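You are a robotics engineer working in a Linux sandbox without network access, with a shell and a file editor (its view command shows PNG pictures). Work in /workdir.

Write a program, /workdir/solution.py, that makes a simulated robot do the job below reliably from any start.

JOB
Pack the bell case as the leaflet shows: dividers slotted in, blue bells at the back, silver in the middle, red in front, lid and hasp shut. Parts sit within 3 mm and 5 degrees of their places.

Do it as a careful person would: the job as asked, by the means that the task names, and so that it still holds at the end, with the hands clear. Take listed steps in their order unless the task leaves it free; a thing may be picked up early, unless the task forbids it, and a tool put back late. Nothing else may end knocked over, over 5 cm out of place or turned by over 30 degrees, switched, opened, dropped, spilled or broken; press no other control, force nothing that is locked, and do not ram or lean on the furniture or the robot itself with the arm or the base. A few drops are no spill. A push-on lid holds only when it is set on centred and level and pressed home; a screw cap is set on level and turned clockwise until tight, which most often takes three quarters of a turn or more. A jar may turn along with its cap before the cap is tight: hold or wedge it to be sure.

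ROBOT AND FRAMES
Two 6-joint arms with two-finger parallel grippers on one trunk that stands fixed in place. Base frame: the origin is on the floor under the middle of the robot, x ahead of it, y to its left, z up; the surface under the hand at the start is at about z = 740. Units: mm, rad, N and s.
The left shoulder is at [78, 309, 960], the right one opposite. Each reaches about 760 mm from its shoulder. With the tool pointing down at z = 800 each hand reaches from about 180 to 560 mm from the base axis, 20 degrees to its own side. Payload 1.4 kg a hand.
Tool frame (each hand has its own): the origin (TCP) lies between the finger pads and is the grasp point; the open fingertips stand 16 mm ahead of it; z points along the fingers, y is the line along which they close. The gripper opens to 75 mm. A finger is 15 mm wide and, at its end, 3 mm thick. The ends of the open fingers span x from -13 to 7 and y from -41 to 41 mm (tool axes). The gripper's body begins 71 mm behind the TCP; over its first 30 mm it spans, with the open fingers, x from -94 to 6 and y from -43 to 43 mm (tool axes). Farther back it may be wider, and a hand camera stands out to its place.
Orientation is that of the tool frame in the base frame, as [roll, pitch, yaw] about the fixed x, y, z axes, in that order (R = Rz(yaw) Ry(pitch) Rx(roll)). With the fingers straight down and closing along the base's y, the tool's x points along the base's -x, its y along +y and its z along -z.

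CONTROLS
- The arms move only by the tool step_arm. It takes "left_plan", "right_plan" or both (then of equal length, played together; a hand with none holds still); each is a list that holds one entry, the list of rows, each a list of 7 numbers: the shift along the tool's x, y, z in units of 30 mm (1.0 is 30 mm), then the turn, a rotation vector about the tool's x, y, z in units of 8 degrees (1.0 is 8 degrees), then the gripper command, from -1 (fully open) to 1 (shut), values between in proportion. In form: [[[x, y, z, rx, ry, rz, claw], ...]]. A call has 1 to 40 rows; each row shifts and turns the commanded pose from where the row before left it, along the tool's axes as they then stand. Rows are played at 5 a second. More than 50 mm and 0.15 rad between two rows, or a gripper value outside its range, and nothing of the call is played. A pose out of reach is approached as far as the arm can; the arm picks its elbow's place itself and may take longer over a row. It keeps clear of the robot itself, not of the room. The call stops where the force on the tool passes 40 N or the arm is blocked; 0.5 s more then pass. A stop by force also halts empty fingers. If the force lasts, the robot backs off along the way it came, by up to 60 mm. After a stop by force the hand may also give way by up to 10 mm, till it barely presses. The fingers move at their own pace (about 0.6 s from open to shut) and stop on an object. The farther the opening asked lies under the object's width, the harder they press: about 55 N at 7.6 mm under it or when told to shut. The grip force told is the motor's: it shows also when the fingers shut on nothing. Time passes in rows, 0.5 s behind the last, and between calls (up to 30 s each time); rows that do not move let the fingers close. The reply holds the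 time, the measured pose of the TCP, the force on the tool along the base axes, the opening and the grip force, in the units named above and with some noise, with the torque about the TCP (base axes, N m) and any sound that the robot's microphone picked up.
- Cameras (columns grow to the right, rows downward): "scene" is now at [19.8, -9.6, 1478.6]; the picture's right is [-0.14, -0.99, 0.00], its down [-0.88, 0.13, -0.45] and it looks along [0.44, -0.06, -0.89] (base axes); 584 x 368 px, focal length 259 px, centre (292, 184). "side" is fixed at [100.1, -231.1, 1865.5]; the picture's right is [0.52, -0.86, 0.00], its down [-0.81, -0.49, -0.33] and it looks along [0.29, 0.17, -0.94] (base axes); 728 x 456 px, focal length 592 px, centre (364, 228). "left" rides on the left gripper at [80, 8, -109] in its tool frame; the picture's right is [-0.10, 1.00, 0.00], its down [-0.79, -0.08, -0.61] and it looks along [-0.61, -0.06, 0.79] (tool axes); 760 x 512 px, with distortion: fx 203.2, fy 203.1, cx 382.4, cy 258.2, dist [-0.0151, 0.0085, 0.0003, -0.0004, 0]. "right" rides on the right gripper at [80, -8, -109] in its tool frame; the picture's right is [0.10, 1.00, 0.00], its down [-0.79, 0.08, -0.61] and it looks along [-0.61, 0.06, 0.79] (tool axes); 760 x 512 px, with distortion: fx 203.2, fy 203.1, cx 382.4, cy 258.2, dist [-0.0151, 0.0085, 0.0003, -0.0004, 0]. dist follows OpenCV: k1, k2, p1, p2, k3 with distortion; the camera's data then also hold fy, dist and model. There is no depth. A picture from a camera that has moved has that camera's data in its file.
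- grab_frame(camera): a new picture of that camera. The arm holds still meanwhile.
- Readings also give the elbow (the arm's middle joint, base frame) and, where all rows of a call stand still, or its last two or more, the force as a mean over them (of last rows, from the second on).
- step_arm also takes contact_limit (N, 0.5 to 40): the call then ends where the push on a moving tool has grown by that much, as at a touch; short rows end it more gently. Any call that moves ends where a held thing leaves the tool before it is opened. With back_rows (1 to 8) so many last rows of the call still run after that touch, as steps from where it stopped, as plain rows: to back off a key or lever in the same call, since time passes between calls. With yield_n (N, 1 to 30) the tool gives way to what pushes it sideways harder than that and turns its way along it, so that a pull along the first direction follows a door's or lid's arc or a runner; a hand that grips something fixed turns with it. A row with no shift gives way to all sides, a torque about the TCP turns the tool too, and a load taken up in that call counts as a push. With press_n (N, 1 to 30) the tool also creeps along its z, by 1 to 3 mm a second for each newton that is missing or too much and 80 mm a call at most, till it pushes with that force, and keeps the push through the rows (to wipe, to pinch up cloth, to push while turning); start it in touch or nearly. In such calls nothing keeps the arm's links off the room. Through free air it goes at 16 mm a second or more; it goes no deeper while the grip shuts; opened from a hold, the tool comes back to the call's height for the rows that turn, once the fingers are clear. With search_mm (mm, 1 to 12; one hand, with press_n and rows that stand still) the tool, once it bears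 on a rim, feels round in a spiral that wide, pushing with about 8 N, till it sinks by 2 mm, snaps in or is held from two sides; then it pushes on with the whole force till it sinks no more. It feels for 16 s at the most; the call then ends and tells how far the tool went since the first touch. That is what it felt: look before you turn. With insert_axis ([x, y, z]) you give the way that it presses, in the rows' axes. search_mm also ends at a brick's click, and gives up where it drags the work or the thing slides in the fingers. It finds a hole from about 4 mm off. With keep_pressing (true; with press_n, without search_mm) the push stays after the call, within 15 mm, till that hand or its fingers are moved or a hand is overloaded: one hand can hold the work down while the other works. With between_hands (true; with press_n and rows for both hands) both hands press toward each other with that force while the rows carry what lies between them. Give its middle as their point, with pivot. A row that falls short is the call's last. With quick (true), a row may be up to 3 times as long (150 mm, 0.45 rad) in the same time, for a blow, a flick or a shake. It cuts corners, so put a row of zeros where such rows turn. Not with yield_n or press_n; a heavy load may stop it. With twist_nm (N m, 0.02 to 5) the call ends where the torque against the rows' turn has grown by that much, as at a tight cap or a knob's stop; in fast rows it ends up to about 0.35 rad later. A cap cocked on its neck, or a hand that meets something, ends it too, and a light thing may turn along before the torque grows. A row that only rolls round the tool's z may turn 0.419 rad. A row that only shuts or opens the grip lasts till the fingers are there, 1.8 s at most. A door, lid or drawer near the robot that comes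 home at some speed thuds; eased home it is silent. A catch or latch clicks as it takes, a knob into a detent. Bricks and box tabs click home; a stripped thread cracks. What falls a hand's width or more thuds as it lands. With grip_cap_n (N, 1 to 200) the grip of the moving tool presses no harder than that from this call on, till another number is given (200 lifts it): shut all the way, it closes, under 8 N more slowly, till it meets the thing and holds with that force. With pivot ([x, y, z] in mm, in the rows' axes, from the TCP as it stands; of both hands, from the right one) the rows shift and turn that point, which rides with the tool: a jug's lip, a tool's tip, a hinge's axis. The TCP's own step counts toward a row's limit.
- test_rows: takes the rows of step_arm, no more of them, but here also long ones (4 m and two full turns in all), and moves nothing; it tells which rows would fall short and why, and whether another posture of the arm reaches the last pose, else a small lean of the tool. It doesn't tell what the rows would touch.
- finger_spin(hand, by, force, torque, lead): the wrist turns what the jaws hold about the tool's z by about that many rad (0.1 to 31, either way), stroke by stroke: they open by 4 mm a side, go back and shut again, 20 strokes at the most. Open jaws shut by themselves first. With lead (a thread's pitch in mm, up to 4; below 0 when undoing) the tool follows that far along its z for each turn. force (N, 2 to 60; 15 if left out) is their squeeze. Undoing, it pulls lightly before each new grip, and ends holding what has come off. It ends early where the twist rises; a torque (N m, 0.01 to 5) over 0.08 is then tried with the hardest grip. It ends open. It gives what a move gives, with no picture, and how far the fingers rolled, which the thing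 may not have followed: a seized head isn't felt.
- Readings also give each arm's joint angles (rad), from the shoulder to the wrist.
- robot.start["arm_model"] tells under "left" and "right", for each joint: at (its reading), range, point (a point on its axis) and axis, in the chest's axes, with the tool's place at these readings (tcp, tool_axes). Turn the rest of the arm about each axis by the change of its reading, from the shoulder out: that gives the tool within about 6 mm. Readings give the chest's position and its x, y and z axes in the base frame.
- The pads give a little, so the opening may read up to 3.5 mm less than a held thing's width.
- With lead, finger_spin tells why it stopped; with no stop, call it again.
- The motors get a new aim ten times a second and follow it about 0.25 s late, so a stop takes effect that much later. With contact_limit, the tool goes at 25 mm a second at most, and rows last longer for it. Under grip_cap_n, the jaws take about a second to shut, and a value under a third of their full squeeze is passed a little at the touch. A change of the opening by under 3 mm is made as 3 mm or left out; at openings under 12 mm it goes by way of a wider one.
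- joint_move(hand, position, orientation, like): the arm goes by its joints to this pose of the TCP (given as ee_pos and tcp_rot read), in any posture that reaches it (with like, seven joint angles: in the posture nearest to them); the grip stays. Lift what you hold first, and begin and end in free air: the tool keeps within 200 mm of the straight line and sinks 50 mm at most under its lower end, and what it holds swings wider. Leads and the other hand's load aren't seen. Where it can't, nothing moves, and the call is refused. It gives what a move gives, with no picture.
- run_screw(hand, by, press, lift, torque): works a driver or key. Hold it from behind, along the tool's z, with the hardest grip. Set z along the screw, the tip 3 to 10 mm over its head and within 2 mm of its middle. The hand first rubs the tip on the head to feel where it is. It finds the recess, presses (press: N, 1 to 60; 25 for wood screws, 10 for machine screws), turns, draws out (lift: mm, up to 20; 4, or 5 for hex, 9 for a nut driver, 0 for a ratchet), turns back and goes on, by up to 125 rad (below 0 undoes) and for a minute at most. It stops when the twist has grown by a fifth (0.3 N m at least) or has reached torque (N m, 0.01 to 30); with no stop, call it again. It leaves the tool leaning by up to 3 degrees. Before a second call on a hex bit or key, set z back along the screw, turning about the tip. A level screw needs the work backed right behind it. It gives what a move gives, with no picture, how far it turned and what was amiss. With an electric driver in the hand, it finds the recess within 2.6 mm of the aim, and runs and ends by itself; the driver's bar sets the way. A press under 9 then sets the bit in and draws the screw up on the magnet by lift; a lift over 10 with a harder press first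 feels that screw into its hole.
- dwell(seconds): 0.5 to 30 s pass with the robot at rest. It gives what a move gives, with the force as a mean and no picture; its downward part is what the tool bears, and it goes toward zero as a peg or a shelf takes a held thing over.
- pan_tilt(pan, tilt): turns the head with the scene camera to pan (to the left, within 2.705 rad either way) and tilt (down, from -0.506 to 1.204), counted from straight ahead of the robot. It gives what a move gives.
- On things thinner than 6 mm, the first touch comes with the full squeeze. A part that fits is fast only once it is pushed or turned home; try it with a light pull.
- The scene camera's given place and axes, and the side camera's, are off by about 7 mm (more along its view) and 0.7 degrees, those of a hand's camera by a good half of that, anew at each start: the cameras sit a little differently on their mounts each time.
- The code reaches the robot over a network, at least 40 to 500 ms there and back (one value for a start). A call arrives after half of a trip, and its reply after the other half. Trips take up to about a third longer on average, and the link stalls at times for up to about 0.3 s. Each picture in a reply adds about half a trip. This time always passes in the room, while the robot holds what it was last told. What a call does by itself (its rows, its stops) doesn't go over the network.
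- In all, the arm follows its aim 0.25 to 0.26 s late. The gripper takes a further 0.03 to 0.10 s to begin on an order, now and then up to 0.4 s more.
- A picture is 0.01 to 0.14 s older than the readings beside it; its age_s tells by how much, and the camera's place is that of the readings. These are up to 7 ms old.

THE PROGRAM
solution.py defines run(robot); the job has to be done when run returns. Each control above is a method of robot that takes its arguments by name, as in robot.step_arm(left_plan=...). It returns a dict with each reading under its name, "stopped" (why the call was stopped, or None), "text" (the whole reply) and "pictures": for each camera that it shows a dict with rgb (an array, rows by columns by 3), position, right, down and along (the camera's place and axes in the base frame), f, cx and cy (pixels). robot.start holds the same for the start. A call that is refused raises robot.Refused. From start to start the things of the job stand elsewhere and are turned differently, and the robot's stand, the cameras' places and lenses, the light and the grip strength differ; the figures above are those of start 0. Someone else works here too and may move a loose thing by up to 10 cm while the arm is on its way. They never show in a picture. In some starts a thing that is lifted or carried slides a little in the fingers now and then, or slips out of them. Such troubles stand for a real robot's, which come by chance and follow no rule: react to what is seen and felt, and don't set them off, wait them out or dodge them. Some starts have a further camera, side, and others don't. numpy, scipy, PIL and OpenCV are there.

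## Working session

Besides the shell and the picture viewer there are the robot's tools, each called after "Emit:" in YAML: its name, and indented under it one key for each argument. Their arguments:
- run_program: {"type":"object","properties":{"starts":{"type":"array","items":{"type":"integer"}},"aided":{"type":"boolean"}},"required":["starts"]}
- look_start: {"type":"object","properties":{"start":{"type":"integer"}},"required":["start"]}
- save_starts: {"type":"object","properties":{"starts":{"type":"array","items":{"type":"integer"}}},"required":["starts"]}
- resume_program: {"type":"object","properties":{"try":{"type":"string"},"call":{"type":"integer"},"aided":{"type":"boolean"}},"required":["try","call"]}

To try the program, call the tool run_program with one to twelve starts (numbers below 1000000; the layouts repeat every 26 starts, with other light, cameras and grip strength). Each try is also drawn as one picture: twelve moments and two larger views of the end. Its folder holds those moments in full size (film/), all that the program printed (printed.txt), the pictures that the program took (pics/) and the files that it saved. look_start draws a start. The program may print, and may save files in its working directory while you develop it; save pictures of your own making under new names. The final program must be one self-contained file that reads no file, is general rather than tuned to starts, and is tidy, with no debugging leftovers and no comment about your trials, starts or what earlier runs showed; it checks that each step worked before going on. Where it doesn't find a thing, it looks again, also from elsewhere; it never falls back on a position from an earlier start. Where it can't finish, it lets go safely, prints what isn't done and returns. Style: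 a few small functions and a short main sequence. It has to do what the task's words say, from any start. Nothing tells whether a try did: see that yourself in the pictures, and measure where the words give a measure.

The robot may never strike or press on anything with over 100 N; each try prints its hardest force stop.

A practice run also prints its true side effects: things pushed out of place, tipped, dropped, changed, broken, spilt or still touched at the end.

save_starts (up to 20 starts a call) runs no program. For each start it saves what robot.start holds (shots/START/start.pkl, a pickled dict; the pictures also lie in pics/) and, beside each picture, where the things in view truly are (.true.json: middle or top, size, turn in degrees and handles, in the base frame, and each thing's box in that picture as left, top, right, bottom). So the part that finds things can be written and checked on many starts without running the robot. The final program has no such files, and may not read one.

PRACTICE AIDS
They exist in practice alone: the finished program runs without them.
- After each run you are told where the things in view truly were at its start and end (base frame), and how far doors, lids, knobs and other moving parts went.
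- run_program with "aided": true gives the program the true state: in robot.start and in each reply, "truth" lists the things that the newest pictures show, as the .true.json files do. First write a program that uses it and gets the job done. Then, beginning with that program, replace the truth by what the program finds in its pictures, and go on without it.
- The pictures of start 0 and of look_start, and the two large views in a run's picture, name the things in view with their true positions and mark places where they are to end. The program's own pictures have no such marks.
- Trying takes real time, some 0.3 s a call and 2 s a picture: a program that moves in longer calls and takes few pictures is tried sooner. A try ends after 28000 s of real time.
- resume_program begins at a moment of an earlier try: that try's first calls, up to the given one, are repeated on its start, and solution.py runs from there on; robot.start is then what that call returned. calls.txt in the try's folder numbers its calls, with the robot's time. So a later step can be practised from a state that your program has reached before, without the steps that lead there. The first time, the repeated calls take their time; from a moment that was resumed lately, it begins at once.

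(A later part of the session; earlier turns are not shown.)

```bash
cd /workdir && wc -l src/* && cat src/60_job.py
```

```text
   87 src/10_geometry.py
  150 src/20_shapes.py
  181 src/30_vision.py
  173 src/40_arm.py
  242 src/50_table.py
  605 src/60_job.py
 1438 total
# ---------------------------------------------------------------- looking

ANY_POSE = np.array([4, 4, 4, 7, 7, 0])
FAINT = 0.17  # a part that matches less is not there


def note(*words):
    pass


def park(table, arm):
    goal = tool((240, 480 * arm.side, 960), 0, 0)
    if norm(arm.pose[:3, 3] - goal[:3, 3]) > 40:
        table.travel(arm, goal)


def survey(table):
    """Finds the three things with the head camera, from other directions if need be."""
    missing = [table.case, table.rack, table.tray]
    for pan, tilt in ((0.1, 1.08), (0.45, 1.0), (-0.35, 1.0), (0.1, 0.85)):
        table.robot.pan_tilt(pan=pan, tilt=tilt)
        view = View(table.robot.grab_frame(camera='scene')['pictures']['scene'])
        missing = [thing for thing in missing if not table.spot(view, thing)]
        if not missing:
            return
    raise Trouble(f'the {missing[0].name} was not found')


def calibrate(table, arm):
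    """Finds where the hand's camera truly sits, from the open fingers in its picture, and its tint."""
    spread, found = np.array([3, 3, 5, 0.5, 0.5, 0.5]), []
    for heading in (20, 50, -10):
        table.travel(arm, tool((340, 400 * arm.side, 910), heading * arm.side, 5))
        view, edges = arm.view(), finger_edges(arm.gap, arm.side)
        view.pose = np.eye(4)
        x, match = fit(view, lambda _: (edges, []), lambda x: twist(x * spread) @ inv(arm.told_mount), 6, [])
        found.append((match, *x))
        note('calibrate', match, x * spread)
        if match > 0.78:
            break
    arm.mount = arm.told_mount @ inv(twist(max(found)[1:] * spread))
    arm.tint = np.median(blueness(view.image[:200, 200:560]))


def rise_over(table, arm, place, heading, height, tilts):
    """Takes a hand to about a height over a place, in the first way that has room."""
    for asides, headings in (((0, 40), (heading, heading - 25 * arm.side)), ((0, 60, 120), (0, 50, -50))):
        poses = [place @ tool((x, y * arm.side, height), turn, tilt)
                 for y, turn, x, tilt in product(asides, headings, (-60, -30, -90, 0, -140, -200), tilts)]
        poses.sort(key=lambda pose: norm((pose - place)[:2, 3]) > 120)
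        rooms = [min(table.room(arm, [pose], hand_points(arm.gap)), 12) for pose in poses]
        if max(rooms) > 0:
            break
    table.travel(arm, poses[np.argmax(rooms)])


def overlook(table, arm, thing, heading=0):
    """Looks at a thing from well above its front."""
    rise_over(table, arm, thing.pose, heading, 220 if thing is table.tray else 170, (25, 10, 40))
    return table.look(arm, thing)


def acquaint(table, arm, *things):
    """Before a hand goes close to things, it overlooks those that it has not seen where they now stand."""
    for thing in things:
        if thing is not table.top and not thing.usual_match[arm]:
            overlook(table, arm, thing)


def peer(table, arm, point, heading=0):
    """Looks steeply down on a point."""
    rise_over(table, arm, flat(point[0] + 50, point[1], 0, TABLE), heading, 150, (0, 15, 30))
    return arm.view()


def find_bells(table, expected=None):
    """Finds the bells that stand on or by the tray; if some are expected there, only those count."""
    arm, tray = table.right, table.tray
    table.parts = [part for part in table.parts if part.holder is not tray]
    for heading in (0, 35, -30):
        view = overlook(table, arm, tray, heading)
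        blocks = placed(arm.pose, hand_boxes(arm.gap)) + placed(table.case.pose, [box((-90, -99, 0), (90, 99, 99))])
        stands = [table.ground(x, y) for x, y, _ in apply(tray.pose, grid(0, 0, 200, 200, 20))]
        for score, pose in search_bells(view, stands, 20, blocks):
            bell = Part(bell_colour(skirt_blueness(view, pose, blocks) - arm.tint), tray, inv(tray.pose) @ pose)
            note('bell', bell.kind, score, bell.local[:2, 3])
            if (score > 0.38 and bell.kind in table.missing() and nearest(bell, tray.parts()) > 36
                    and (expected is None or nearest(bell, [old for old in expected if old.kind == bell.kind]) < 5)):
                table.parts.append(bell)
        if len(tray.parts()) == (9 if expected is None else len(expected)):
            return


def nearest(bell, others):
    """The distance between a bell's middle and that of the nearest of the other bells."""
    return min([norm(apply(bell.pose - other.pose, BELL_MIDDLE)) for other in others if other.is_bell], default=np.inf)


def find_stray(table):
    """Looks closely, from where it was lost on, for a missing bell in any pose."""
    start = table.tray.pose[:3, 3] if table.lost_at is None else table.lost_at
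    points = sorted(apply(table.tray.pose, grid(0, 150, 75, 450, 150)), key=lambda point: norm(point - start))
    best_score, best = 0.48, None
    for count, point in enumerate([start] + points):
        arm = table.left if point[1] > 130 else table.right
        park(table, table.other(arm))
        for bell in suspects(table, arm, point):
            score = confirm(table, arm, bell) if best_score < 0.72 else 0
            if score > best_score:
                best_score, best = score, bell
        if best_score > 0.72 - 0.015 * count:
            break
    if best is None:
        raise Trouble(f'a {table.missing()[0]} bell was not found')
    table.strays.append(best.pose)
    return best


def suspects(table, arm, point):
    """The likeliest missing bells around a point: upright, leaning in the case, or lying."""
    view, blocks, bells, found = peer(table, arm, point), table.blocks(arm), [], []
    for tilt, turn, step in ((0, 360, 20), (12, 45, 20), (36, 20, 20), (54, 12, 20), (100, 10, 40)):
        grounds = [table.ground(x, y, tilt > 70) for x, y, _ in grid(*point[:2], 120, 120, step)]
        stands = [ground @ tipped(heading, tilt) for ground in grounds for heading in range(0, 360, turn)
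                  if not 25 < tilt < 70 or ground[2, 3] == TABLE + CASE_FLOOR]
        for score, pose in search_bells(view, stands, step, blocks):
            bell = Part(bell_colour(skirt_blueness(view, pose, blocks) - arm.tint), table.top, up(-TABLE) @ pose)
            if score > 0.25 and table.admits(bell, -2):
                merit = table.measure(view, arm, bell, ANY_POSE) + likeness(view, bell.pose, blocks)[0]
                found.append((merit * table.admits(bell), *apply(bell.pose, BELL_MIDDLE)[:2], len(bells)))
                bells.append(bell)
                note('stray', score, merit - score, apply(bell.pose, BELL_MIDDLE), bell.lean)
    return [bells[int(index)] for merit, _, _, index in peaks(found, 6, 3) if merit > 0.55]


def confirm(table, arm, bell):
    """Measures what may be a missing bell from more sides, and scores it; less so if it was tried before."""
    scores, samples = [], []
    for heading, doubt in ((50, 1), (-50, 0.7), (0, 0.4)):
        view, blocks = peer(table, arm, apply(bell.pose, BELL_MIDDLE), heading), table.blocks(arm)
        scores.append(table.measure(view, arm, bell, doubt * ANY_POSE) + likeness(view, bell.pose, blocks)[0])
        samples.extend(skirt_blueness(view, bell.pose, blocks) - arm.tint)
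        if np.mean(scores) < 0.38:
            break
    bell.kind = bell_colour(samples)
    note('confirm', bell.kind, np.array(scores) * 100, apply(bell.pose, BELL_MIDDLE), bell.lean, table.admits(bell))
    if bell.lean < 6:
        bell.local = up(-TABLE) @ table.ground(*apply(bell.pose, BELL_MIDDLE)[:2])
    tried = sum(norm(apply(bell.pose - pose, [(0, 0, 0), (0, 0, 84)])) < 20 for pose in table.strays)
    return (np.mean(scores) - 0.1 * tried) * table.admits(bell)


# ---------------------------------------------------------------- packing

PLACES = ([('long', flat(x, 0, 90, CASE_FLOOR)) for x in (26.25, -26.25)]
          + [('short', flat(0, y, 0, CASE_FLOOR)) for y in (-29.25, 29.25)]
          + [(colour, flat(x, y, 0, CASE_FLOOR))
             for colour, x in zip(COLOURS, (52.5, 0, -52.5)) for y in (58.5, 0, -58.5)])


def grasp_pose(part, heading, tilt):
    """The hand in the frame of a part that it holds; from the side, it takes a bell with the fingertips."""
    return tool((0, 0, part.grip_height), heading, tilt) @ up(-11 if abs(tilt) > 45 else 0)


def best_heading(table, arm, part, place, tilt, *without):
    """How well, and with which heading, a hand can hold a part at a place and above it."""
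    def merit(heading):
        low = place @ grasp_pose(part, heading, tilt)
        poses = [low, up(part.lift / 2) @ low, up(part.lift) @ low]
        novelty = [norm(apply(pose, points) - apply(barred, points), axis=1).max() - 30
                   for pose in poses for barred in arm.barred]
        return (min(table.room(arm, poses, points, part, *without), 14, *novelty)
                - 0.02 * abs(arm.solve(low)[5]) - 30 * abs(low[2, 1]))

    points = np.minimum(hand_points(part.opening), (np.inf, np.inf, 2 if abs(tilt) > 45 else 16))
    return max((merit(heading), heading) for heading in (range(-180, 180, 12) if part.is_bell else (0, 180)))


def plan(table, arm, part, start, goal):
    """The merit, heading and tilt of the best grasp that suits a part both at the start and at the goal."""
    options = []
    for tilt in (24, 32, 40) if part.is_bell else (5, 15, 25, 35, 42):
        (here, heading), (there, _) = (best_heading(table, arm, part, place, tilt) for place in (start, goal))
        options.append((min(here, there) - (0.15 if part.is_bell else 0.03) * (tilt - 22), heading, tilt))
    return max(options)


def choose(table, kind, place):
    """Plans the next move toward a place: arm, part, heading and tilt. The part learns where it is bound."""
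    goal, loose = table.case.pose @ place, [part for part in table.parts if part.kind == kind and not part.packed]
    loose = ([part for part in loose if norm((part.pose - goal)[:2, 3]) < 20]
             or [part for part in loose if part.holder is not table.tray] or loose)
    moves = []
    for arm in [table.right, table.left] if loose[0].is_bell else [table.left]:
        moves += [(*plan(table, arm, part, part.pose, goal), arm, part, (table.case, place)) for part in loose]
        merit, heading, tilt, arm, part, bound = max(moves, key=lambda move: move[0])
        note('plan', arm.name, merit, heading, tilt)
        if merit > 6:
            break
    if merit < 4 and part.is_bell:
        spot = free_spot(table, part, [(table.left, 40), (table.right, 24)])[1]
        first = plan(table, table.right, part, part.pose, spot)
        if min(first[0], plan(table, table.left, part, spot, goal)[0]) > merit + 2:
            (merit, heading, tilt), arm, bound = first, table.right, (table.tray, inv(table.tray.pose) @ spot)
    if merit < -15:
        raise Trouble(f'no hand can take a {kind} part to its place')
    part.bound = bound
    return arm, part, heading, tilt


def free_spot(table, bell, holds, lying=False):
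    """The merit and pose of the best free place on the tray or out beside the things, for holds (arm, tilt)."""
    def distance(spot, parts):
        return min([norm((part.pose - spot)[:2] @ (*BELL_MIDDLE, 1)) for part in parts], default=np.inf)

    def merit(spot):
        return (min(best_heading(table, arm, bell, spot, tilt)[0] for arm, tilt in holds)
                - max(0, 170 - distance(spot, [part for part in others if part.lean > 25])) / 15)

    others, radius = [part for part in table.parts if part is not bell], 55 if lying else 27
    points = [point for point in grid(0, -90, 90, 180, 30, 0) if abs(np.abs(point).max() - 118) > radius]
    points = np.r_[apply(table.tray.pose, points), apply(table.rack.pose, grid(0, 165, 60, 0, 30, 0))]
    stances = [tipped(heading, 100) for heading in (-110, -90, 90, 110)] if lying else [np.eye(4)]
    spots = [table.ground(x, y) @ stance for x, y, _ in points for stance in stances]
    free = [(merit(spot), spot) for spot in spots if distance(spot, others) > radius + 27]
    return max(free, key=lambda pair: pair[0])


def gauge(table, arm, view):
    """Measures how the held part sits in the fingers; a bell may have slid a long way down in them."""
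    part, held, fits = arm.load, arm.load.local, []
    spread = (2, 0.3, 2, 0.3, 2, 0) if part.is_bell else (1, 0.3, 1.5, 0.2, 1.5, 0.2)
    for slid in (0, 7, 14, 21) if part.is_bell else (0,):
        part.local = held @ up(-slid)
        fits.append((table.measure(view, arm, part, spread) - slid / 300, part.local))
    part.local = max(fits, key=lambda found: found[0])[1]
    note('gauge', part.kind, max(found[0] for found in fits), untwist(inv(held @ up(70)) @ part.local @ up(70)))


def approach(table, arm, part, grasp):
    """Brings the open hand down over a part, and makes sure on the way that it is the one meant."""
    holder, askew = part.holder, part.lean > 1
    park(table, table.other(arm))
    acquaint(table, arm, table.case, holder)
    arm.opening = part.opening
    table.travel(arm, up(part.lift) @ part.pose @ grasp)
    spread = (3, 3, 3, 3, 3, 0) if askew else (3, 3, 0, 0, 0, 0) if part.is_bell else (3, 0.5, 0, 0, 0, 0.3)
    view = table.look(arm, holder)
    if table.measure(view, arm, part, spread) < FAINT or table.miscolours(view, arm, part):
        table.lose(part)
        raise Trouble(f'a {part.kind} part is not where it was')
    arm.go(up(34) @ part.pose @ grasp, 12)
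    if part.is_bell:
        table.measure(arm.view(), arm, part, (1.5, 1.5, 1.5, 2 * askew, 2 * askew, 0))
    else:
        table.measure(table.look(arm, holder), arm, part, (1, 0.5, 0, 0, 0, 0.3))


def pick(table, arm, part, heading, tilt):
    grasp, askew = grasp_pose(part, heading, tilt), part.lean > 1
    approach(table, arm, part, grasp)
    if abs(tilt) > 45:
        arm.settle(up(5) @ part.pose @ grasp)
        arm.move(up(-1) @ part.pose @ grasp, 3, touching=True)
    else:
        arm.settle(part.pose @ grasp)
    arm.grip(0)
    note('grip', arm.gap, untwist(inv(grasp) @ inv(part.pose) @ arm.pose))
    shift = untwist(inv(arm.pose) @ part.pose @ grasp)
    part.origin, arm.took_at = (part.holder, part.local), arm.pose
    part.local = twist(shift * (1, 0, 1, 0, 1, 0)) @ inv(grasp_pose(part, 0, tilt))
    part.holder, part.tilt, arm.load = arm, tilt, part
    if not arm.holds():
        raise Trouble(f'the fingers missed a {part.kind} part')
    arm.go(up(part.lift) @ arm.pose, 10)
    if part.is_bell and not askew:
        gauge(table, arm, arm.view())


def set_aside(table, arm):
    """Sets the held bell on a free spot.

    Held from the side, it is left on its rim to rock upright, or else laid down so that it is easier to take.
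    """
    bell, sideways = arm.load, abs(arm.load.tilt) > 45
    tilt = bell.tilt - 15 * np.sign(bell.tilt) * sideways
    merit, spot = free_spot(table, bell, [(arm, tilt)])
    if sideways and (merit < 4 or abs(tilt) > 70):
        tilt = bell.tilt
        merit, spot = free_spot(table, bell, [(arm, tilt), (arm, -75)], lying=True)
    hand = spot @ grasp_pose(bell, best_heading(table, arm, bell, spot, tilt)[1], tilt)
    note('aside', merit, tilt, apply(inv(table.tray.pose), spot[:3, 3]))
    table.travel(arm, up(bell.lift) @ hand)
    arm.go(up(12) @ hand, 10)
    arm.move(up(-2) @ hand, 3, touching=True)
    arm.load = None
    table.lose(bell)
    arm.grip(bell.opening + 8)
    arm.go(up(10) @ hand @ up(-30), 8)
    arm.go(up(bell.lift) @ arm.pose, 12)


def stand_up(table, bell):
    """Takes a toppled bell, by its skirt if the handle is out of reach, or first a bell that is in the way."""
    others = [part for part in table.parts if part.is_bell and not part.packed and part.lean < 25]
    options = []
    for bell.grip_height, without in product((HANDLE, SKIRT), ([], others)):
        grasps = [(*best_heading(table, arm, bell, bell.pose, tilt, *without), tilt, arm, bell.grip_height, without)
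                  for arm in table.arms for tilt in (*range(-42, 43, 14), *range(55, 136, 10), *range(-105, -54, 10))]
        options.append(max(grasps, key=lambda g: min(g[0], 6) - 0.05 * abs(g[2]) - 2.5 * g[3].side))
        note('stand', options[-1][3].name, *options[-1][:3], bell.grip_height, len(without))
        if options[-1][0] > -2:
            break
    merit, heading, tilt, arm, bell.grip_height, without = max(options, key=lambda option: option[0])
    if merit < -10:
        table.lose(bell)
        raise Trouble(f'a {bell.kind} bell lies where no hand can take it')
    if without:
        points = apply(bell.pose @ grasp_pose(bell, heading, tilt), hand_points(bell.opening))
        bell, arm = min(others, key=lambda part: clearance(points, [part.hull()])), table.right
        _, heading, tilt = plan(table, arm, bell, bell.pose, bell.pose)
    bell.bound = None
    pick(table, arm, bell, heading, tilt)
    set_aside(table, arm)


def gather(table):
    """Finds the bells that are missing, and stands up those that have toppled."""
    for _ in range(16):
        toppled = [part for part in table.parts if part.lean > 25]
        if table.missing():
            table.parts.append(find_stray(table))
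        elif toppled:
            stand_up(table, toppled[0])
        else:
            return
    raise Trouble('a bell does not stand up')


def hover(table, arm, goal):
    """Takes the hand to the goal, and corrects it until the picture has the held part where it should be."""
    part = arm.load
    for _ in range(5):
        arm.settle(goal(), part.local[:3, 3], 0.6)
        table.look(arm, part.bound[0])
        error = (goal() @ part.local - part.pose)[:3, 3]
        note('hover', error)
        if norm(error[:2]) < 0.75:
            return


def slot_in(table, arm, hand):
    """Lowers a divider between its ribs, shifted along its length if it lands on top, and presses it home.

    One that will not go in may have turned in the fingers, so it is sent back to the rack for a new grasp.
    """
    def press(stages, enough):
        for height, sway in stages:
            arm.move(hand(height, along), 4, touching=True)
            if sway:
                arm.follow([hand(height, along + sway * np.cos(angle), sway * np.sin(angle))
                            for angle in np.arange(0, 7, 0.7)] + [hand(height, along)], touching=True)
            left = (arm.pose - hand(0))[2, 3]
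            note('down', height, untwist(inv(hand(0) @ arm.load.local) @ arm.load.pose))
            if left < enough or left - height > 27:
                break
        return left

    for along in (-1, 2, -4, 5):
        hover(table, arm, lambda: hand(55, along))
        if press([(32, 0), (39, 4), (28, 4)], 37) < 37:
            left = press([(15, 0), (-3, 0), (-10, 3), (-18, 6)], 1.2)
            arm.move(arm.pose, touching=True)
            if left < 12:
                return
            break
        arm.move(hand(57), 6, touching=True)
    arm.load.bound = arm.load.home
    raise Trouble('a divider does not go into its slots')


def put(table, arm):
    """Sets the held part down where it is bound, and measures whether it sits there.

    A long divider leans toward the robot as far as its slots allow, so that the wrist clears the lid.
    """
    def hand(height, along=0, across=0):
        above = frame((0, 0, height), (-np.clip(height / 11, 1, 3.5) * (part.kind == 'long'), 0, 0))
        return holder.pose @ place @ above @ flat(0, 0, heading) @ flat(along, across) @ inv(part.local)

    part, (holder, place) = arm.load, arm.load.bound
    acquaint(table, arm, table.case, holder)
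    heading = best_heading(table, arm, part, holder.pose @ place, part.tilt)[1]
    table.travel(arm, hand(part.lift))
    gauge(table, arm, table.look(arm, holder))
    arm.go(hand(55), 10)
    if part.is_bell:
        gauge(table, arm, table.look(arm, holder))
        arm.settle(hand(46), part.local[:3, 3], 2)
        ahead = 0.07 * (part.tilt - 13)  # a bell comes to rest nearer to a leaning hand
        arm.go(hand(9, ahead), 10)
        hover(table, arm, lambda: hand(3.5, ahead))
    else:
        slot_in(table, arm, hand)
    part.local, part.holder, arm.load = place, holder, None
    arm.grip(24)
    arm.go(up(part.lift) @ arm.pose, 12)
    if not part.is_bell:
        table.travel(arm, part.pose @ flat(0, 70) @ inv(part.pose) @ arm.pose)
    spread = (1.5, 1.5, 0, 0, 0, 0) if part.is_bell else (0, 0, 2, 0, 0, 0)
    if table.measure(table.look(arm, holder), arm, part, spread) < FAINT:
        table.lose(part)
        raise Trouble(f'a {part.kind} part is not where it was put')
    error = untwist(inv(place) @ part.local)
    note('put', part.kind, error, 0.07 * (part.tilt - 13))
    part.packed = holder is table.case and norm(error[:3]) < (min(2.1 + 0.2 * part.tries, 2.7) if part.is_bell else 3)
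    part.tries += holder is table.case
    if part.packed and not part.is_bell:
        part.local = place


def review(table):
    """Measures the packed bells from three sides; those that have shifted count as loose again."""
    arm, finds = table.left, {part: [] for part in table.parts if part.is_bell and part.packed}
    park(table, table.right)
    acquaint(table, arm, table.case)
    for y, heading in ((58, 45), (0, 0), (-58, -45)):
        rise_over(table, arm, table.case.pose @ flat(90, y), heading, 130, (0, 12, 25, 40))
        view = table.look(arm, table.case)
        for bell, found in finds.items():
            bell.local = bell.bound[1]
            found.append((max(table.measure(view, arm, bell, (2.5, 2.5, 0, 0, 0, 0)) - 0.2, 0.01), bell.local))
    for bell, found in finds.items():
        weights, poses = zip(*found)
        bell.local = np.average(poses, 0, weights)
        bell.packed = norm((bell.local - bell.bound[1])[:3, 3]) < 2.6
        note('review', bell.kind, np.array(weights) * 100, bell.bound[1][:2, 3], (bell.local - bell.bound[1])[:2, 3])
    table.shaken = False


def pack(table, count):
    """Fills that many of the places, in the leaflet's order."""
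    for _ in range(9):
        gaps = [(kind, place) for kind, place in PLACES[:count]
                if not any(part.packed and part.bound[1] is place for part in table.parts)]
        if gaps:
            if not any(arm.load for arm in table.arms):
                gather(table)
                pick(table, *choose(table, *gaps[0]))
            arm = table.left if table.left.load else table.right
            (put if arm.load.bound else set_aside)(table, arm)
        elif table.shaken:
            review(table)
        else:
            return
    raise Trouble('a part does not sit in its place')


# ---------------------------------------------------------------- closing

def close_lid(table):
    """Pinches the hasp and eases the lid down along its arc."""
    def hand(angle):
        pinch = apply(hasp_pose(angle, 80), (0, 0, -36))
        return table.case.pose @ tool(pinch, 0, tilt + (60 - tilt) * angle / 100) @ up(-4)

    arm = table.left
    park(table, table.right)
    overlook(table, arm, table.case)
    for tilt in (28, 24, 20, 16):
        if arm.reaches([frame((-8, 0, 0)) @ hand(angle) for angle in (30, -2)]):
            break
    arm.opening = 50
    table.travel(arm, hand(table.lid) @ up(-70))
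    arm.go(hand(table.lid), 10)
    arm.grip(0, 10)
    if 22 < arm.gap < 29:
        arc = np.r_[np.arange(table.lid - 1, 10, -3), 10:-1.9:-0.6]
        arm.follow([hand(angle) for angle in arc], touching=True)
        table.lid = min(arc, key=lambda angle: norm(hand(angle)[:3, 3] - arm.pose[:3, 3]))
    note('lid', tilt, table.lid, arm.gap, str('thud' in table.robot._last['text']), table.robot._last['left_force'])
    shut = table.lid < 3 and 22 < arm.gap < 29
    arm.grip(50)
    arm.go(arm.pose @ up(-50))
    if not shut:
        raise Trouble('the lid did not shut')
    table.lid, table.case.bare = 0.0, shut_case_shape()


def measure_hasp(table, arm):
    def pose_at(x, start):
        return table.case.pose @ frame(x[1:]) @ hasp_pose(0, start + 7 * x[0])

    view, blocks = table.look(arm, table.case), placed(arm.pose, hand_boxes(arm.gap))
    fits = [(*fit(view, hasp_shape, lambda x: pose_at(x * (1, 0.4, 0.7, 0.7), start), 4, blocks, 30), start)
            for start in range(0, 101, 14)]
    x, match, start = max(fits, key=lambda found: found[1])
    table.hasp = start + 7 * x[0]
    note('hasp', table.hasp, match, x[1:], np.array([f[1] * 100 for f in fits]))
    if match < 0.3:
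        raise Trouble('the hasp was not seen')


def close_hasp(table):
    """Folds the hasp down with a fingertip, which passes beside its stud, until it is seen to be shut."""
    def hand(angle, deeper=0):
        tip = frame(apply(hasp_pose(0, angle), (deeper - 4, -9 * arm.side, -41)), (0, -lean, 0))
        return table.case.pose @ tip @ tool((0, 0, 0), -90 * arm.side, 10) @ up(-16)

    points = hand_points(0)
    for lean, arm in product((42, 36, 30, 24), table.arms):
        poses = [hand(115), hand(60, -15), hand(0, -10)]
        if (table.room(arm, poses, points[points[:, 2] < -30]) > 5
                and arm.reaches([frame((-8, 0, 0)) @ pose for pose in poses])):
            break
    note('push', lean, arm.name)
    park(table, table.other(arm))
    acquaint(table, arm, table.case)
    arm.opening = 0
    table.travel(arm, hand(115))
    measure_hasp(table, arm)
    for deeper in (8, 12, 20, 30, 40):
        before, arc = table.hasp, [hand(angle) for angle in np.arange(table.hasp + 20, 0, -7)]
        arm.follow(arc + [hand(0, depth) for depth in range(0, deeper + 1, 2)], touching=True)
        note('pushed', table.robot._last[arm.name + '_force'], apply(inv(table.case.pose) @ arm.pose, (0, 0, 16)))
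        back = [hand(0, depth) for depth in range(deeper, -12, -8)]
        arm.follow(back + [hand(30, -15), hand(60, -15)], touching=True)
        measure_hasp(table, arm)
        if table.hasp < -0.5 or before - 1 < table.hasp < 3:
            break
    arm.go(up(30) @ hand(100))
    if table.hasp >= 3:
        raise Trouble('the hasp did not shut')


# ---------------------------------------------------------------- the job

def prepare(table):
    for arm in table.arms:
        arm.go(tool((240, 480 * arm.side, 960), 0, 0))
    table.parts = [Part(kind, table.rack, flat(x, 0, 90, TRAY_FLOOR))
                   for kind, x in (('long', 60), ('long', 20), ('short', -20), ('short', -60))]
    survey(table)
    calibrate(table, table.right)
    find_bells(table)
    park(table, table.right)
    calibrate(table, table.left)
    acquaint(table, table.left, table.rack, table.case)


def recover(table):
    """Takes the hands out of the way and finds everything anew."""
    for arm in table.arms:
        if arm.load and not arm.holds():
            table.lose(arm.load)
            arm.load = None
        if not arm.load:
            arm.grip(max(arm.opening, 26))
        if arm.pose[2, 3] < TABLE + 150:
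            goals = [frame((-back, 0, TABLE + 160 - arm.pose[2, 3])) @ arm.pose for back in (0, 25, 50, 80)]
            arm.move(max(goals, key=lambda goal: min(arm.slack([goal]), 0)), 12)
        park(table, arm)
    if table.lid > 90:
        survey(table)
    if table.missing() and table.tray.parts():
        find_bells(table, table.tray.parts())


def attempt(table, step, *details):
    """Does a step, again after each trouble; tells whether it worked."""
    for troubles in range(6):
        try:
            if troubles:
                recover(table)
            step(table, *details)
            return True
        except (Trouble, ValueError, table.robot.Refused) as trouble:
            note('TROUBLE', trouble)
            print('Trouble:', trouble)
    return False


def withdraw(table):
    """Puts back what a hand still holds, and takes both hands clear."""
    for arm in table.arms:
        if arm.holds():
            table.travel(arm, up(arm.load.lift) @ arm.took_at)
            arm.move(arm.took_at, 5, touching=True)
            arm.grip(arm.load.opening)
            arm.go(up(100) @ arm.pose, 12)
        park(table, arm)


def run(robot):
    table = Table(robot)
    steps = [('finding the things', prepare)]
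    steps += [(f'{kind} {"bell" if kind in COLOURS else "divider"}', pack, index + 1)
              for index, (kind, _) in enumerate(PLACES)]
    steps += [('lid', close_lid), ('hasp', close_hasp)]
    while steps and attempt(table, *steps[0][1:]):
        steps.pop(0)
    attempt(table, withdraw)
    if steps:
        print('Not done:', ', '.join(step[0] for step in steps))
```

```bash
cd /workdir && cat src/50_table.py
```

```text
# ---------------------------------------------------------------- what stands on the table

class Part:
    """A divider or a bell; its pose counts from its holder, which is a thing or an arm."""

    def __init__(self, kind, holder, pose):
        self.kind, self.holder, self.local, self.home = kind, holder, pose, (holder, pose)
        self.is_bell = kind not in ('long', 'short')
        self.half = {'long': LONG, 'short': SHORT}.get(kind)
        self.solid = divider_shape(self.half) if self.half else (np.zeros((0, 4, 3)), BELL_BOXES)
        self.extent = (21, 21, 84) if self.is_bell else (self.half, 2, DIVIDER_HEIGHT)
        self.grip_height, self.lift = (HANDLE, 96) if self.is_bell else (38, 62)
        self.tilt = self.origin = self.bound = None
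        self.packed, self.tries = False, 0

    @property
    def pose(self):
        return self.holder.pose @ self.local

    @property
    def lean(self):
        return np.degrees(np.arccos(min(self.pose[2, 2], 1)))

    @property
    def opening(self):
        return 46 if self.grip_height == SKIRT else 26

    def shape(self, eye):
        return (bell_outline(eye), []) if self.is_bell else self.solid

    def hull(self):
        x, y, z = self.extent
        return box((-x, -y, 0), (x, y, z), self.pose)

    def corners(self):
        x, y, z = self.extent
        return np.array(list(product((-x, 0, x), (-y, y), (0, z / 2))))


class Thing:
    """The case, the rack or the tray."""

    def __init__(self, table, index, name, shape, marks, surround):
        self.table, self.name, self.slots = table, name, slice(12 + 3 * index, 15 + 3 * index)
        self.bare, self.marks, self.surround = shape, marks, surround
        self.usual_match = Counter()  # for each arm that has seen the thing where it now stands

    @property
    def pose(self):
        return flat(*self.table.state[self.slots], TABLE)

    def parts(self):
        return [part for part in self.table.parts if part.holder is self]

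    def landmarks(self):
        """The parts that help to place the thing; packed bells do not, as they are checked against it."""
        return [part for part in self.parts() if not (part.is_bell and self is self.table.case)]

    def shape(self, eye):
        edges = [moved(part.local, part.shape(apply(inv(part.local), eye))[0]) for part in self.landmarks()]
        return (np.concatenate([self.bare[0]] + edges),
                self.bare[1] + [block for part in self.parts() if not part.is_bell
                                for block in placed(part.local, part.solid[1])])


class Table:
    """Keeps a Kalman estimate of both arms' joint offsets and of where the things stand."""

    def __init__(self, robot):
        def marks(half_x, half_y, z, limit=np.inf):
            points = ring(half_x, half_y, z, ANY, 20)[:, 0]
            return points[points[:, 0] < limit]

        self.robot, self.parts, self.lid, self.hasp = robot, [], 100.0, 80.0
        self.left, self.right = self.arms = Arm(robot, 'left', 1), Arm(robot, 'right', -1)
        self.state, self.cov = np.zeros(21), np.diag([2.0 ** 2] * 12 + [0.0] * 9)
        self.top = SimpleNamespace(pose=up(TABLE), bare=([], []))
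        self.lost_at, self.strays, self.shaken = None, [], False
        lid = lid_pose(self.lid)
        self.case = Thing(self, 0, 'case', case_shape(),
                          np.r_[marks(80, 88, 52), marks(80, 88, 8), marks(40, 55, 8),
                                apply(lid, np.r_[marks(80, 88, 4), marks(80, 88, 40)])],
                          np.r_[marks(100, 112, 0, 60), apply(lid, marks(100, 112, 45, 60))])
        self.rack = Thing(self, 1, 'rack', rack_shape(), marks(78, 88, 8), marks(98, 108, 8))
        self.tray = Thing(self, 2, 'tray', tray_shape(), marks(117.5, 117.5, 11),
                          np.r_[marks(103, 103, 11), marks(133, 133, 11)])

    def other(self, arm):
        return self.left if arm is self.right else self.right

    def lose(self, part):
        """Forgets where a bell is; a divider that left the hand is next sought where it was taken."""
        if part.is_bell:
            self.lost_at = apply(part.pose, BELL_MIDDLE)
            self.shaken |= norm(self.lost_at[:2] - self.case.pose[:2, 3]) < 150
            self.parts.remove(part)
        elif part.holder in self.arms:
            part.holder, part.local = part.origin

    def missing(self):
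        """The colours of the bells whose places are not known."""
        return list((Counter(COLOURS * 3) - Counter(part.kind for part in self.parts)).elements())

    def ground(self, x, y, lying=False):
        """The frame on which a bell would rest there; in the case, a lying one rests on the dividers."""
        for thing, half, z in ((self.tray, 120, TRAY_FLOOR), (self.case, 90, CASE_FLOOR + lying * DIVIDER_HEIGHT)):
            if np.abs(apply(inv(thing.pose), (x, y, TABLE))).max() < half:
                return frame((x, y, TABLE + z))
        return frame((x, y, TABLE))

    def admits(self, bell, margin=3):
        """Whether a missing bell could be there: above the ground, and with its axis clear of other things."""
        axis = apply(bell.pose, [(0, 0, 10), (0, 0, 25), (0, 0, 75)])
        others = [block for part in self.parts for block in placed(part.pose, part.solid[1])]
        others += placed(self.case.pose, self.case.bare[1][:4])
        return (bell.kind in self.missing() and clearance(axis[:2], others) > margin
                and all(z > self.ground(x, y)[2, 3] - 4 for x, y, z in axis))

    def doubt(self, thing, mm, degrees):
        extra = np.zeros(21)
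        extra[thing.slots] = mm ** 2, mm ** 2, degrees ** 2
        return np.diag(extra)

    def spot(self, view, thing):
        """Finds a thing anywhere in a picture of the head camera; tells whether it did."""
        def refine(place):
            x, match = fit(view, thing.shape, lambda x: flat(*(place + x * (12, 8, 3)), TABLE), 3, [])
            note('spot', thing.name, place + x * (12, 8, 3), match)
            return match, *(place + x * (12, 8, 3))

        places = search_table(view, table_cues(view)[thing.name], thing.marks, thing.surround)
        match, *place = max(map(refine, places), default=[0])
        if match < 0.25:
            return False
        if norm((place - self.state[thing.slots]) / (30, 30, 5)) > 1:
            self.state[thing.slots], self.cov[thing.slots], self.cov[:, thing.slots] = place, 0, 0
            thing.usual_match.clear()
        self.cov += self.doubt(thing, 9, 1.5)
        return True

    def blocks(self, arm, *without):
        """What hides things from a hand's camera."""
        boxes = [block for part in self.parts if part not in without for block in placed(part.pose, part.solid[1])]
        if self.case not in without:
            boxes += placed(self.case.pose, self.case.bare[1][:4]) + [self.lid_box()]
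        return boxes + placed(arm.pose, hand_boxes(arm.gap))

    def lid_box(self):
        return box((-86, -95, 0), (86, 95, 48), self.case.pose @ lid_pose(self.lid))

    def look(self, arm, thing):
        """Fits a thing in a new picture of the hand's camera, and corrects the arm by it."""
        def in_tool(state):
            return inv(forward(arm.side, arm.joints + state[own])) @ flat(*state[thing.slots], TABLE)

        view, own = arm.view(), slice(0, 6) if arm is self.left else slice(6, 12)
        if thing is self.top:
            return view
        guess, noise = in_tool(self.state), np.diag([2, 2, 2, 0.8, 0.8, 0.8]) ** 2
        slopes = np.stack([untwist(in_tool(self.state + 0.01 * e) @ inv(guess)) / 0.01 for e in np.eye(21)], 1)
        hand, blocks, found = arm.pose, self.blocks(arm, thing, *thing.landmarks()), []
        for mm, degrees, starts in ((2, 1, 150), (12, 5, 700)):
            spread = np.linalg.cholesky(slopes @ (self.cov + self.doubt(thing, mm, degrees)) @ slopes.T + noise)
            x, match = fit(view, thing.shape, lambda x: hand @ twist(spread @ x) @ guess, 6, blocks, starts)
            found.append((match, *spread @ x))
            if match > 0.55:
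                break
        match, *error = max(found)
        surprise = error @ inv(slopes @ self.cov @ slopes.T + noise) @ error
        note('look', arm.name, thing.name, match, np.array(error), surprise)
        as_expected, usual = norm(np.divide(error, (4, 4, 4, 1.5, 1.5, 1.5))) < 1, thing.usual_match[arm]
        if match < (0.2 if as_expected else max(0.3, usual * (0.85 if surprise > 20 else 0.6))):
            thing.usual_match.clear()
            raise Trouble(f'the {thing.name} is not where it was')
        thing.usual_match[arm] = ((usual or match) + match) / 2
        self.cov += self.doubt(thing, 20, 8) if surprise > 20 else self.doubt(thing, 0.5, 0.15)
        gain = self.cov @ slopes.T @ inv(slopes @ self.cov @ slopes.T + noise)
        self.state, self.cov = self.state + gain @ error, self.cov - gain @ slopes @ self.cov
        self.left.offsets, self.right.offsets = self.state[:6], self.state[6:12]
        arm.fix = thing.pose @ inv(twist(error) @ guess) @ inv(forward(arm.side, arm.joints + arm.offsets))
        view.pose = arm.pose @ arm.mount
        return view

    def measure(self, view, arm, part, spread, starts=60):
        """Refines a part's pose along the axes that the spread allows; returns the match."""
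        def change(x):
            return up(pivot) @ twist(axes @ x) @ up(-pivot)

        axes, pose = np.diag(spread)[:, np.array(spread) > 0], part.pose
        pivot = part.grip_height if part.holder is arm else BELL_MIDDLE[2]
        blocks = self.blocks(arm, part)
        if part.holder is not arm:
            blocks += placed(part.holder.pose, part.holder.bare[1])
        x, match = fit(view, part.shape, lambda x: pose @ change(x), axes.shape[1], blocks, starts)
        note('measure', part.kind, match, axes @ x)
        part.local = part.local @ change(x)
        return match

    def miscolours(self, view, arm, part):
        """Whether a bell on the tray shows another colour than it should."""
        if part.holder is not self.tray or part.lean > 25:
            return False
        samples = skirt_blueness(view, part.pose, self.blocks(arm, part)) - arm.tint
        note('check', arm.name, part.kind, len(samples))
        return len(samples) > 40 and bell_colour(samples) != part.kind

    def obstacles(self, *without):
        """What a hand has to keep clear of; the leaflet stands behind the tray."""
        boxes = [self.lid_box(), box((-8, -14, -47), (2, 14, 2), self.case.pose @ hasp_pose(self.lid, self.hasp)),
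                 box((-999, -999, 0), (999, 999, TABLE)), box((150, -260, 0), (300, 200, 330), self.tray.pose),
                 box((-120, -120, -50), (120, 120, TRAY_FLOOR), self.tray.pose)]
        boxes += [wall for thing in (self.case, self.rack, self.tray) for wall in placed(thing.pose, thing.bare[1][:4])]
        standing = [part for part in self.parts if part not in without and part.holder not in self.arms]
        return boxes + BODY + [part.hull() for part in standing]

    def room(self, arm, poses, points, *without):
        """The least of the clearance in mm and the joints' slack in degrees over some poses."""
        points = [apply(pose, points) for pose in poses]
        points += [apply(wrist_pose(arm.side, arm.solve(pose)), WRIST_MOTOR) for pose in poses]
        return min(clearance(np.concatenate(points), self.obstacles(*without)), arm.slack(poses) + 2)

    def travel(self, arm, goal):
        """Takes a hand to the goal, drawing it back on the way as far as the lid and the rest require."""
        def room(route):
            stops = [arm.pose] + route
            return self.room(arm, [pose for a, b in zip(stops, stops[1:])
                                   for pose in blend(arm.side, a, b, np.linspace(0, 1, 12))], points)

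        points = hand_points(max(arm.gap, arm.opening))
        if arm.load:
            points = np.r_[points, apply(arm.load.local, arm.load.corners())]
        height = max(arm.pose[2, 3], goal[2, 3], TABLE + 150)
        turned = frame(arm.pose[:3, 3] - goal[:3, 3]) @ goal
        routes = [[goal]] + [[frame((-back, 0, height - pose[2, 3])) @ pose for pose in (first, goal)] + [goal]
                             for first in (arm.pose, turned) for back in (0, 40, 80, 120, 160)]
        enough = min(self.room(arm, [arm.pose, goal], points) - 2, 15)
        route = max(routes, key=lambda route: min(room(route), enough))
        note('travel', arm.name, len(route), room(route), enough)
        for pose in route:
            arm.go(pose)
```

```bash
cd /workdir && cat src/40_arm.py
```

```text
# ---------------------------------------------------------------- arms

JOINT_LOW = np.array([-148.0, -88, 38, -88, 2, -118])
JOINT_HIGH = np.array([173.0, 118, 175, 88, 178, 118])
FULL_GAP = 75.0
WRIST_MOTOR = np.array([(x, y, z) for x in (45, 81) for y, z in ((-29, 0), (-20, -20), (0, -29), (20, -20), (29, 0))])
BODY = [box((-200, -600, 0), (200, 600, 795)), box((-200, -600, 0), (175, 600, 854)),
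        box((-40, -40, 0), (40, 40, 1500)), box((18, 258, 0), (102, 342, 995)), box((18, -342, 0), (102, -258, 995))]


def wrist_pose(side, joints):
    """The frame in which the wrist's motor is fixed; side is 1 for the left arm and -1 for the right."""
    a, b, c, d = joints[:4]
    return (flat(60, 300 * side, -side * a, 960) @ frame((20, 0, 0), (0, b, 0)) @ frame((0, 0, 264), (0, c - 90, 0))
            @ frame((245, 0, 60), (0, d - 90, 0)) @ up(-74))


def forward(side, joints):
    """Tool pose for six joint angles."""
    return (wrist_pose(side, joints) @ frame(turn=(side * (joints[4] - 90), 0, 0)) @ flat(0, 0, side * joints[5])
            @ tool((-44, 0, -166.3), 0, 0))


def inverse(side, pose):
    """Joint angles for a tool pose; out of reach, the elbow comes out straight."""
    wrist = apply(pose, (-44, 0, -166.3)) - (60, 300 * side, 960)
    swing = np.degrees(np.arctan2(wrist[1], wrist[0]))
    hand = (flat(0, 0, -swing) @ pose @ tool((0, 0, 0), 0, 0))[:3, :3]
    pitch, roll, spin = Rotation.from_matrix(hand).as_euler('YXZ')
    out, high = np.hypot(*wrist[:2]) - 20 + 74 * np.sin(pitch), wrist[2] + 74 * np.cos(pitch)
    upper, fore = 264, np.hypot(245, 60)
    bend = np.arccos(np.clip((out ** 2 + high ** 2 - upper ** 2 - fore ** 2) / (2 * upper * fore), -1, 1))
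    shoulder = np.arctan2(out, high) - np.arctan2(fore * np.sin(bend), upper + fore * np.cos(bend))
    elbow = bend + np.arctan2(60, 245)
    return np.r_[-side * swing, np.degrees([shoulder, elbow, pitch - shoulder - elbow + np.pi,
                                            np.pi / 2 + side * roll, side * spin])]


def blend(side, start, end, shares):
    """Tool poses on the straight way between two, with heading and tilt changing evenly."""
    ends = [np.r_[pose[:3, 3], Rotation.from_matrix((pose @ tool((0, 0, 0), 0, 0))[:3, :3]).as_euler('ZYX', True)]
            for pose in (start, end)]
    for step in ends:
        swing = np.degrees(np.arctan2(step[1] - 300 * side, step[0] - 60))
        step[3] = swing + (step[3] - swing + 180) % 360 - 180
    steps = [ends[0] + (ends[1] - ends[0]) * share for share in shares]
    return [tool(step[:3], step[3], -step[4]) @ frame(turn=(-step[5], 0, 0)) for step in steps]


def hand_points(gap):
    """Points on the fingers, the gripper's body, its camera and the wrist."""
    fingers = [(x, s * (gap / 2 + y), z) for s in (1, -1) for x, y, z in
               ((6, 3, 16), (-5, 3, 16), (6, 8, -12), (-40, 8, -12), (6, 24, -52), (-44, 25, -54), (-94, 26, -56))]
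    body = list(product((6, -44, -94), (-43, 0, 43), (-71, -101)))
    camera = [(x, y, z) for x, z in ((63, -122), (97, -96), (111, -114), (77, -140)) for y in (-32, 0, 32)]
    return np.array(fingers + body + camera + list(product((-9, -79), (-35, 35), (-166, -200))))


class Arm:
    """Moves one hand in true coordinates, making up for joint offsets, sag and friction."""

    def __init__(self, robot, name, side):
        self.robot, self.name, self.side = robot, name, side
        self.offsets, self.fix = np.zeros(6), np.eye(4)
        self.sag, self.drag = np.zeros(6), np.array([0.17, 0.35, 0.22, 0.25, 0.25, 0.25])
        self.opening, self.load, self.took_at = FULL_GAP, None, None
        self.tint, self.barred = 0, []
        self.read(robot.start)
        self.aim = self.joints
        self.told_mount = inv(forward(side, self.joints)) @ View(robot.start['pictures'][name]).pose
        self.mount = self.told_mount

    def read(self, reply):
        pose = frame(reply[self.name + '_ee_pos'])
        pose[:3, :3] = Rotation.from_euler('xyz', reply[self.name + '_tcp_rot']).as_matrix()
        self.joints, self.gap = inverse(self.side, pose), reply[self.name + '_finger_gap']

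    @property
    def pose(self):
        return self.fix @ forward(self.side, self.joints + self.offsets)

    def holds(self):
        return self.load and (7 < self.gap < self.load.opening - 10 if self.load.is_bell else 0.7 < self.gap < 4)

    def solve(self, pose):
        return inverse(self.side, inv(self.fix) @ pose) - self.offsets

    def slack(self, poses):
        """Degrees left to the nearest joint limit."""
        joints = np.array([self.solve(pose) for pose in poses])
        return min((joints - JOINT_LOW).min(), (JOINT_HIGH - joints).min())

    def view(self):
        view = View(self.robot.grab_frame(camera=self.name)['pictures'][self.name])
        self.joints = inverse(self.side, view.pose @ inv(self.told_mount))
        view.pose = self.pose @ self.mount
        return view

    def steps(self, aims):
        """The tool's shifts and turns from each set of joint angles to the next."""
        poses = [forward(self.side, joints) for joints in aims]
        return [untwist(inv(one) @ other) for one, other in zip(poses, poses[1:])]

    def rows(self, steps):
        return {self.name + '_plan': [[[*map(float, step / (30, 30, 30, 8, 8, 8)), 1 - 2 * self.opening / FULL_GAP]
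                                       for step in steps]]}

    def reaches(self, poses):
        """Whether the robot would let the hand go through these poses."""
        rows = self.rows(self.steps([self.aim, *map(self.solve, poses)]))
        return 'fall short' not in self.robot.test_rows(**rows)['text']

    def play(self, steps, **options):
        """Sends shifts and turns of the commanded pose; returns why the arm stopped early, if it did."""
        for first in range(0, len(steps), 40):
            reply = self.robot.step_arm(**self.rows(steps[first:first + 40]), **options)
            self.read(reply)
            if reply['stopped'] or 'out of reach' in reply['text']:
                self.aim = self.joints + self.sag
                if 'out of reach' in reply['text'] or 'forearm' in reply['text']:
                    self.barred.append(self.pose)
                return reply['stopped'] or f'the {self.name} arm fell short'
        return None

    def grip(self, opening, force=200):
        self.opening = opening
        self.play([np.zeros(6)] * (3 if force == 200 else 6), grip_cap_n=force)

    def follow(self, poses, touching=False, **options):
        """Plays a path. Each joint is led by its friction; what is missed in free air is learnt."""
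        steps, last, way = [], self.joints, np.zeros(6)
        if self.slack(poses[-1:]) < -15:
            raise Trouble(f'out of reach for the {self.name} arm')
        for joints in map(self.solve, poses):
            way = np.clip(way + (joints - last) / 0.2, -1, 1)
            aim = joints + self.sag + way * self.drag
            step, = self.steps([self.aim, aim])
            steps += self.steps(np.linspace(self.aim, aim, 2 + int(max(norm(step[:3]) / 45, norm(step[3:]) / 7.7))))
            self.aim, last = aim, joints
        stopped = self.play(steps + [np.zeros(6)] * 2, **options)
        if not stopped and not touching:
            missed = np.clip(last - self.joints, -0.6, 0.6)
            self.sag = np.clip(self.sag + 0.5 * missed, -2.5, 2.5)
            self.drag = np.clip(self.drag + 0.05 * missed * way, 0.03, 0.8)
        return stopped

    def move(self, goal, step=25, **options):
        way = untwist(inv(self.pose) @ goal)
        count = int(np.ceil(max(norm(way[:3]) / step, norm(way[3:]) / 4.5, 1)))
        shares = 0.5 - 0.5 * np.cos(np.pi * np.arange(1, count + 1) / count)
        return self.follow(blend(self.side, self.pose, goal, shares), **options)

    def go(self, goal, step=25):
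        stopped = self.move(goal, step)
        if stopped:
            raise Trouble(stopped)

    def settle(self, goal, point=(0, 0, 0), within=0.8):
        """Nudges the command until a point that rides with the tool is where the goal pose has it."""
        sent = apply(self.pose, point)
        for _ in range(9):
            error = apply(goal, point) - apply(self.pose, point)
            if norm(error * (1, 1, 0.35)) < within:
                return
            if norm(sent - apply(self.pose, point)) > 18:
                raise Trouble(f'the {self.name} hand is held back')
            aim, count = forward(self.side, self.aim), int(norm(error) / 5) + 2
            self.aim, sent = inverse(self.side, frame(0.75 * error) @ aim), sent + 0.75 * error
            stopped = self.play([np.r_[0.75 * error @ aim[:3, :3] / count, 0, 0, 0]] * count + [np.zeros(6)])
            if stopped:
                raise Trouble(stopped)
```

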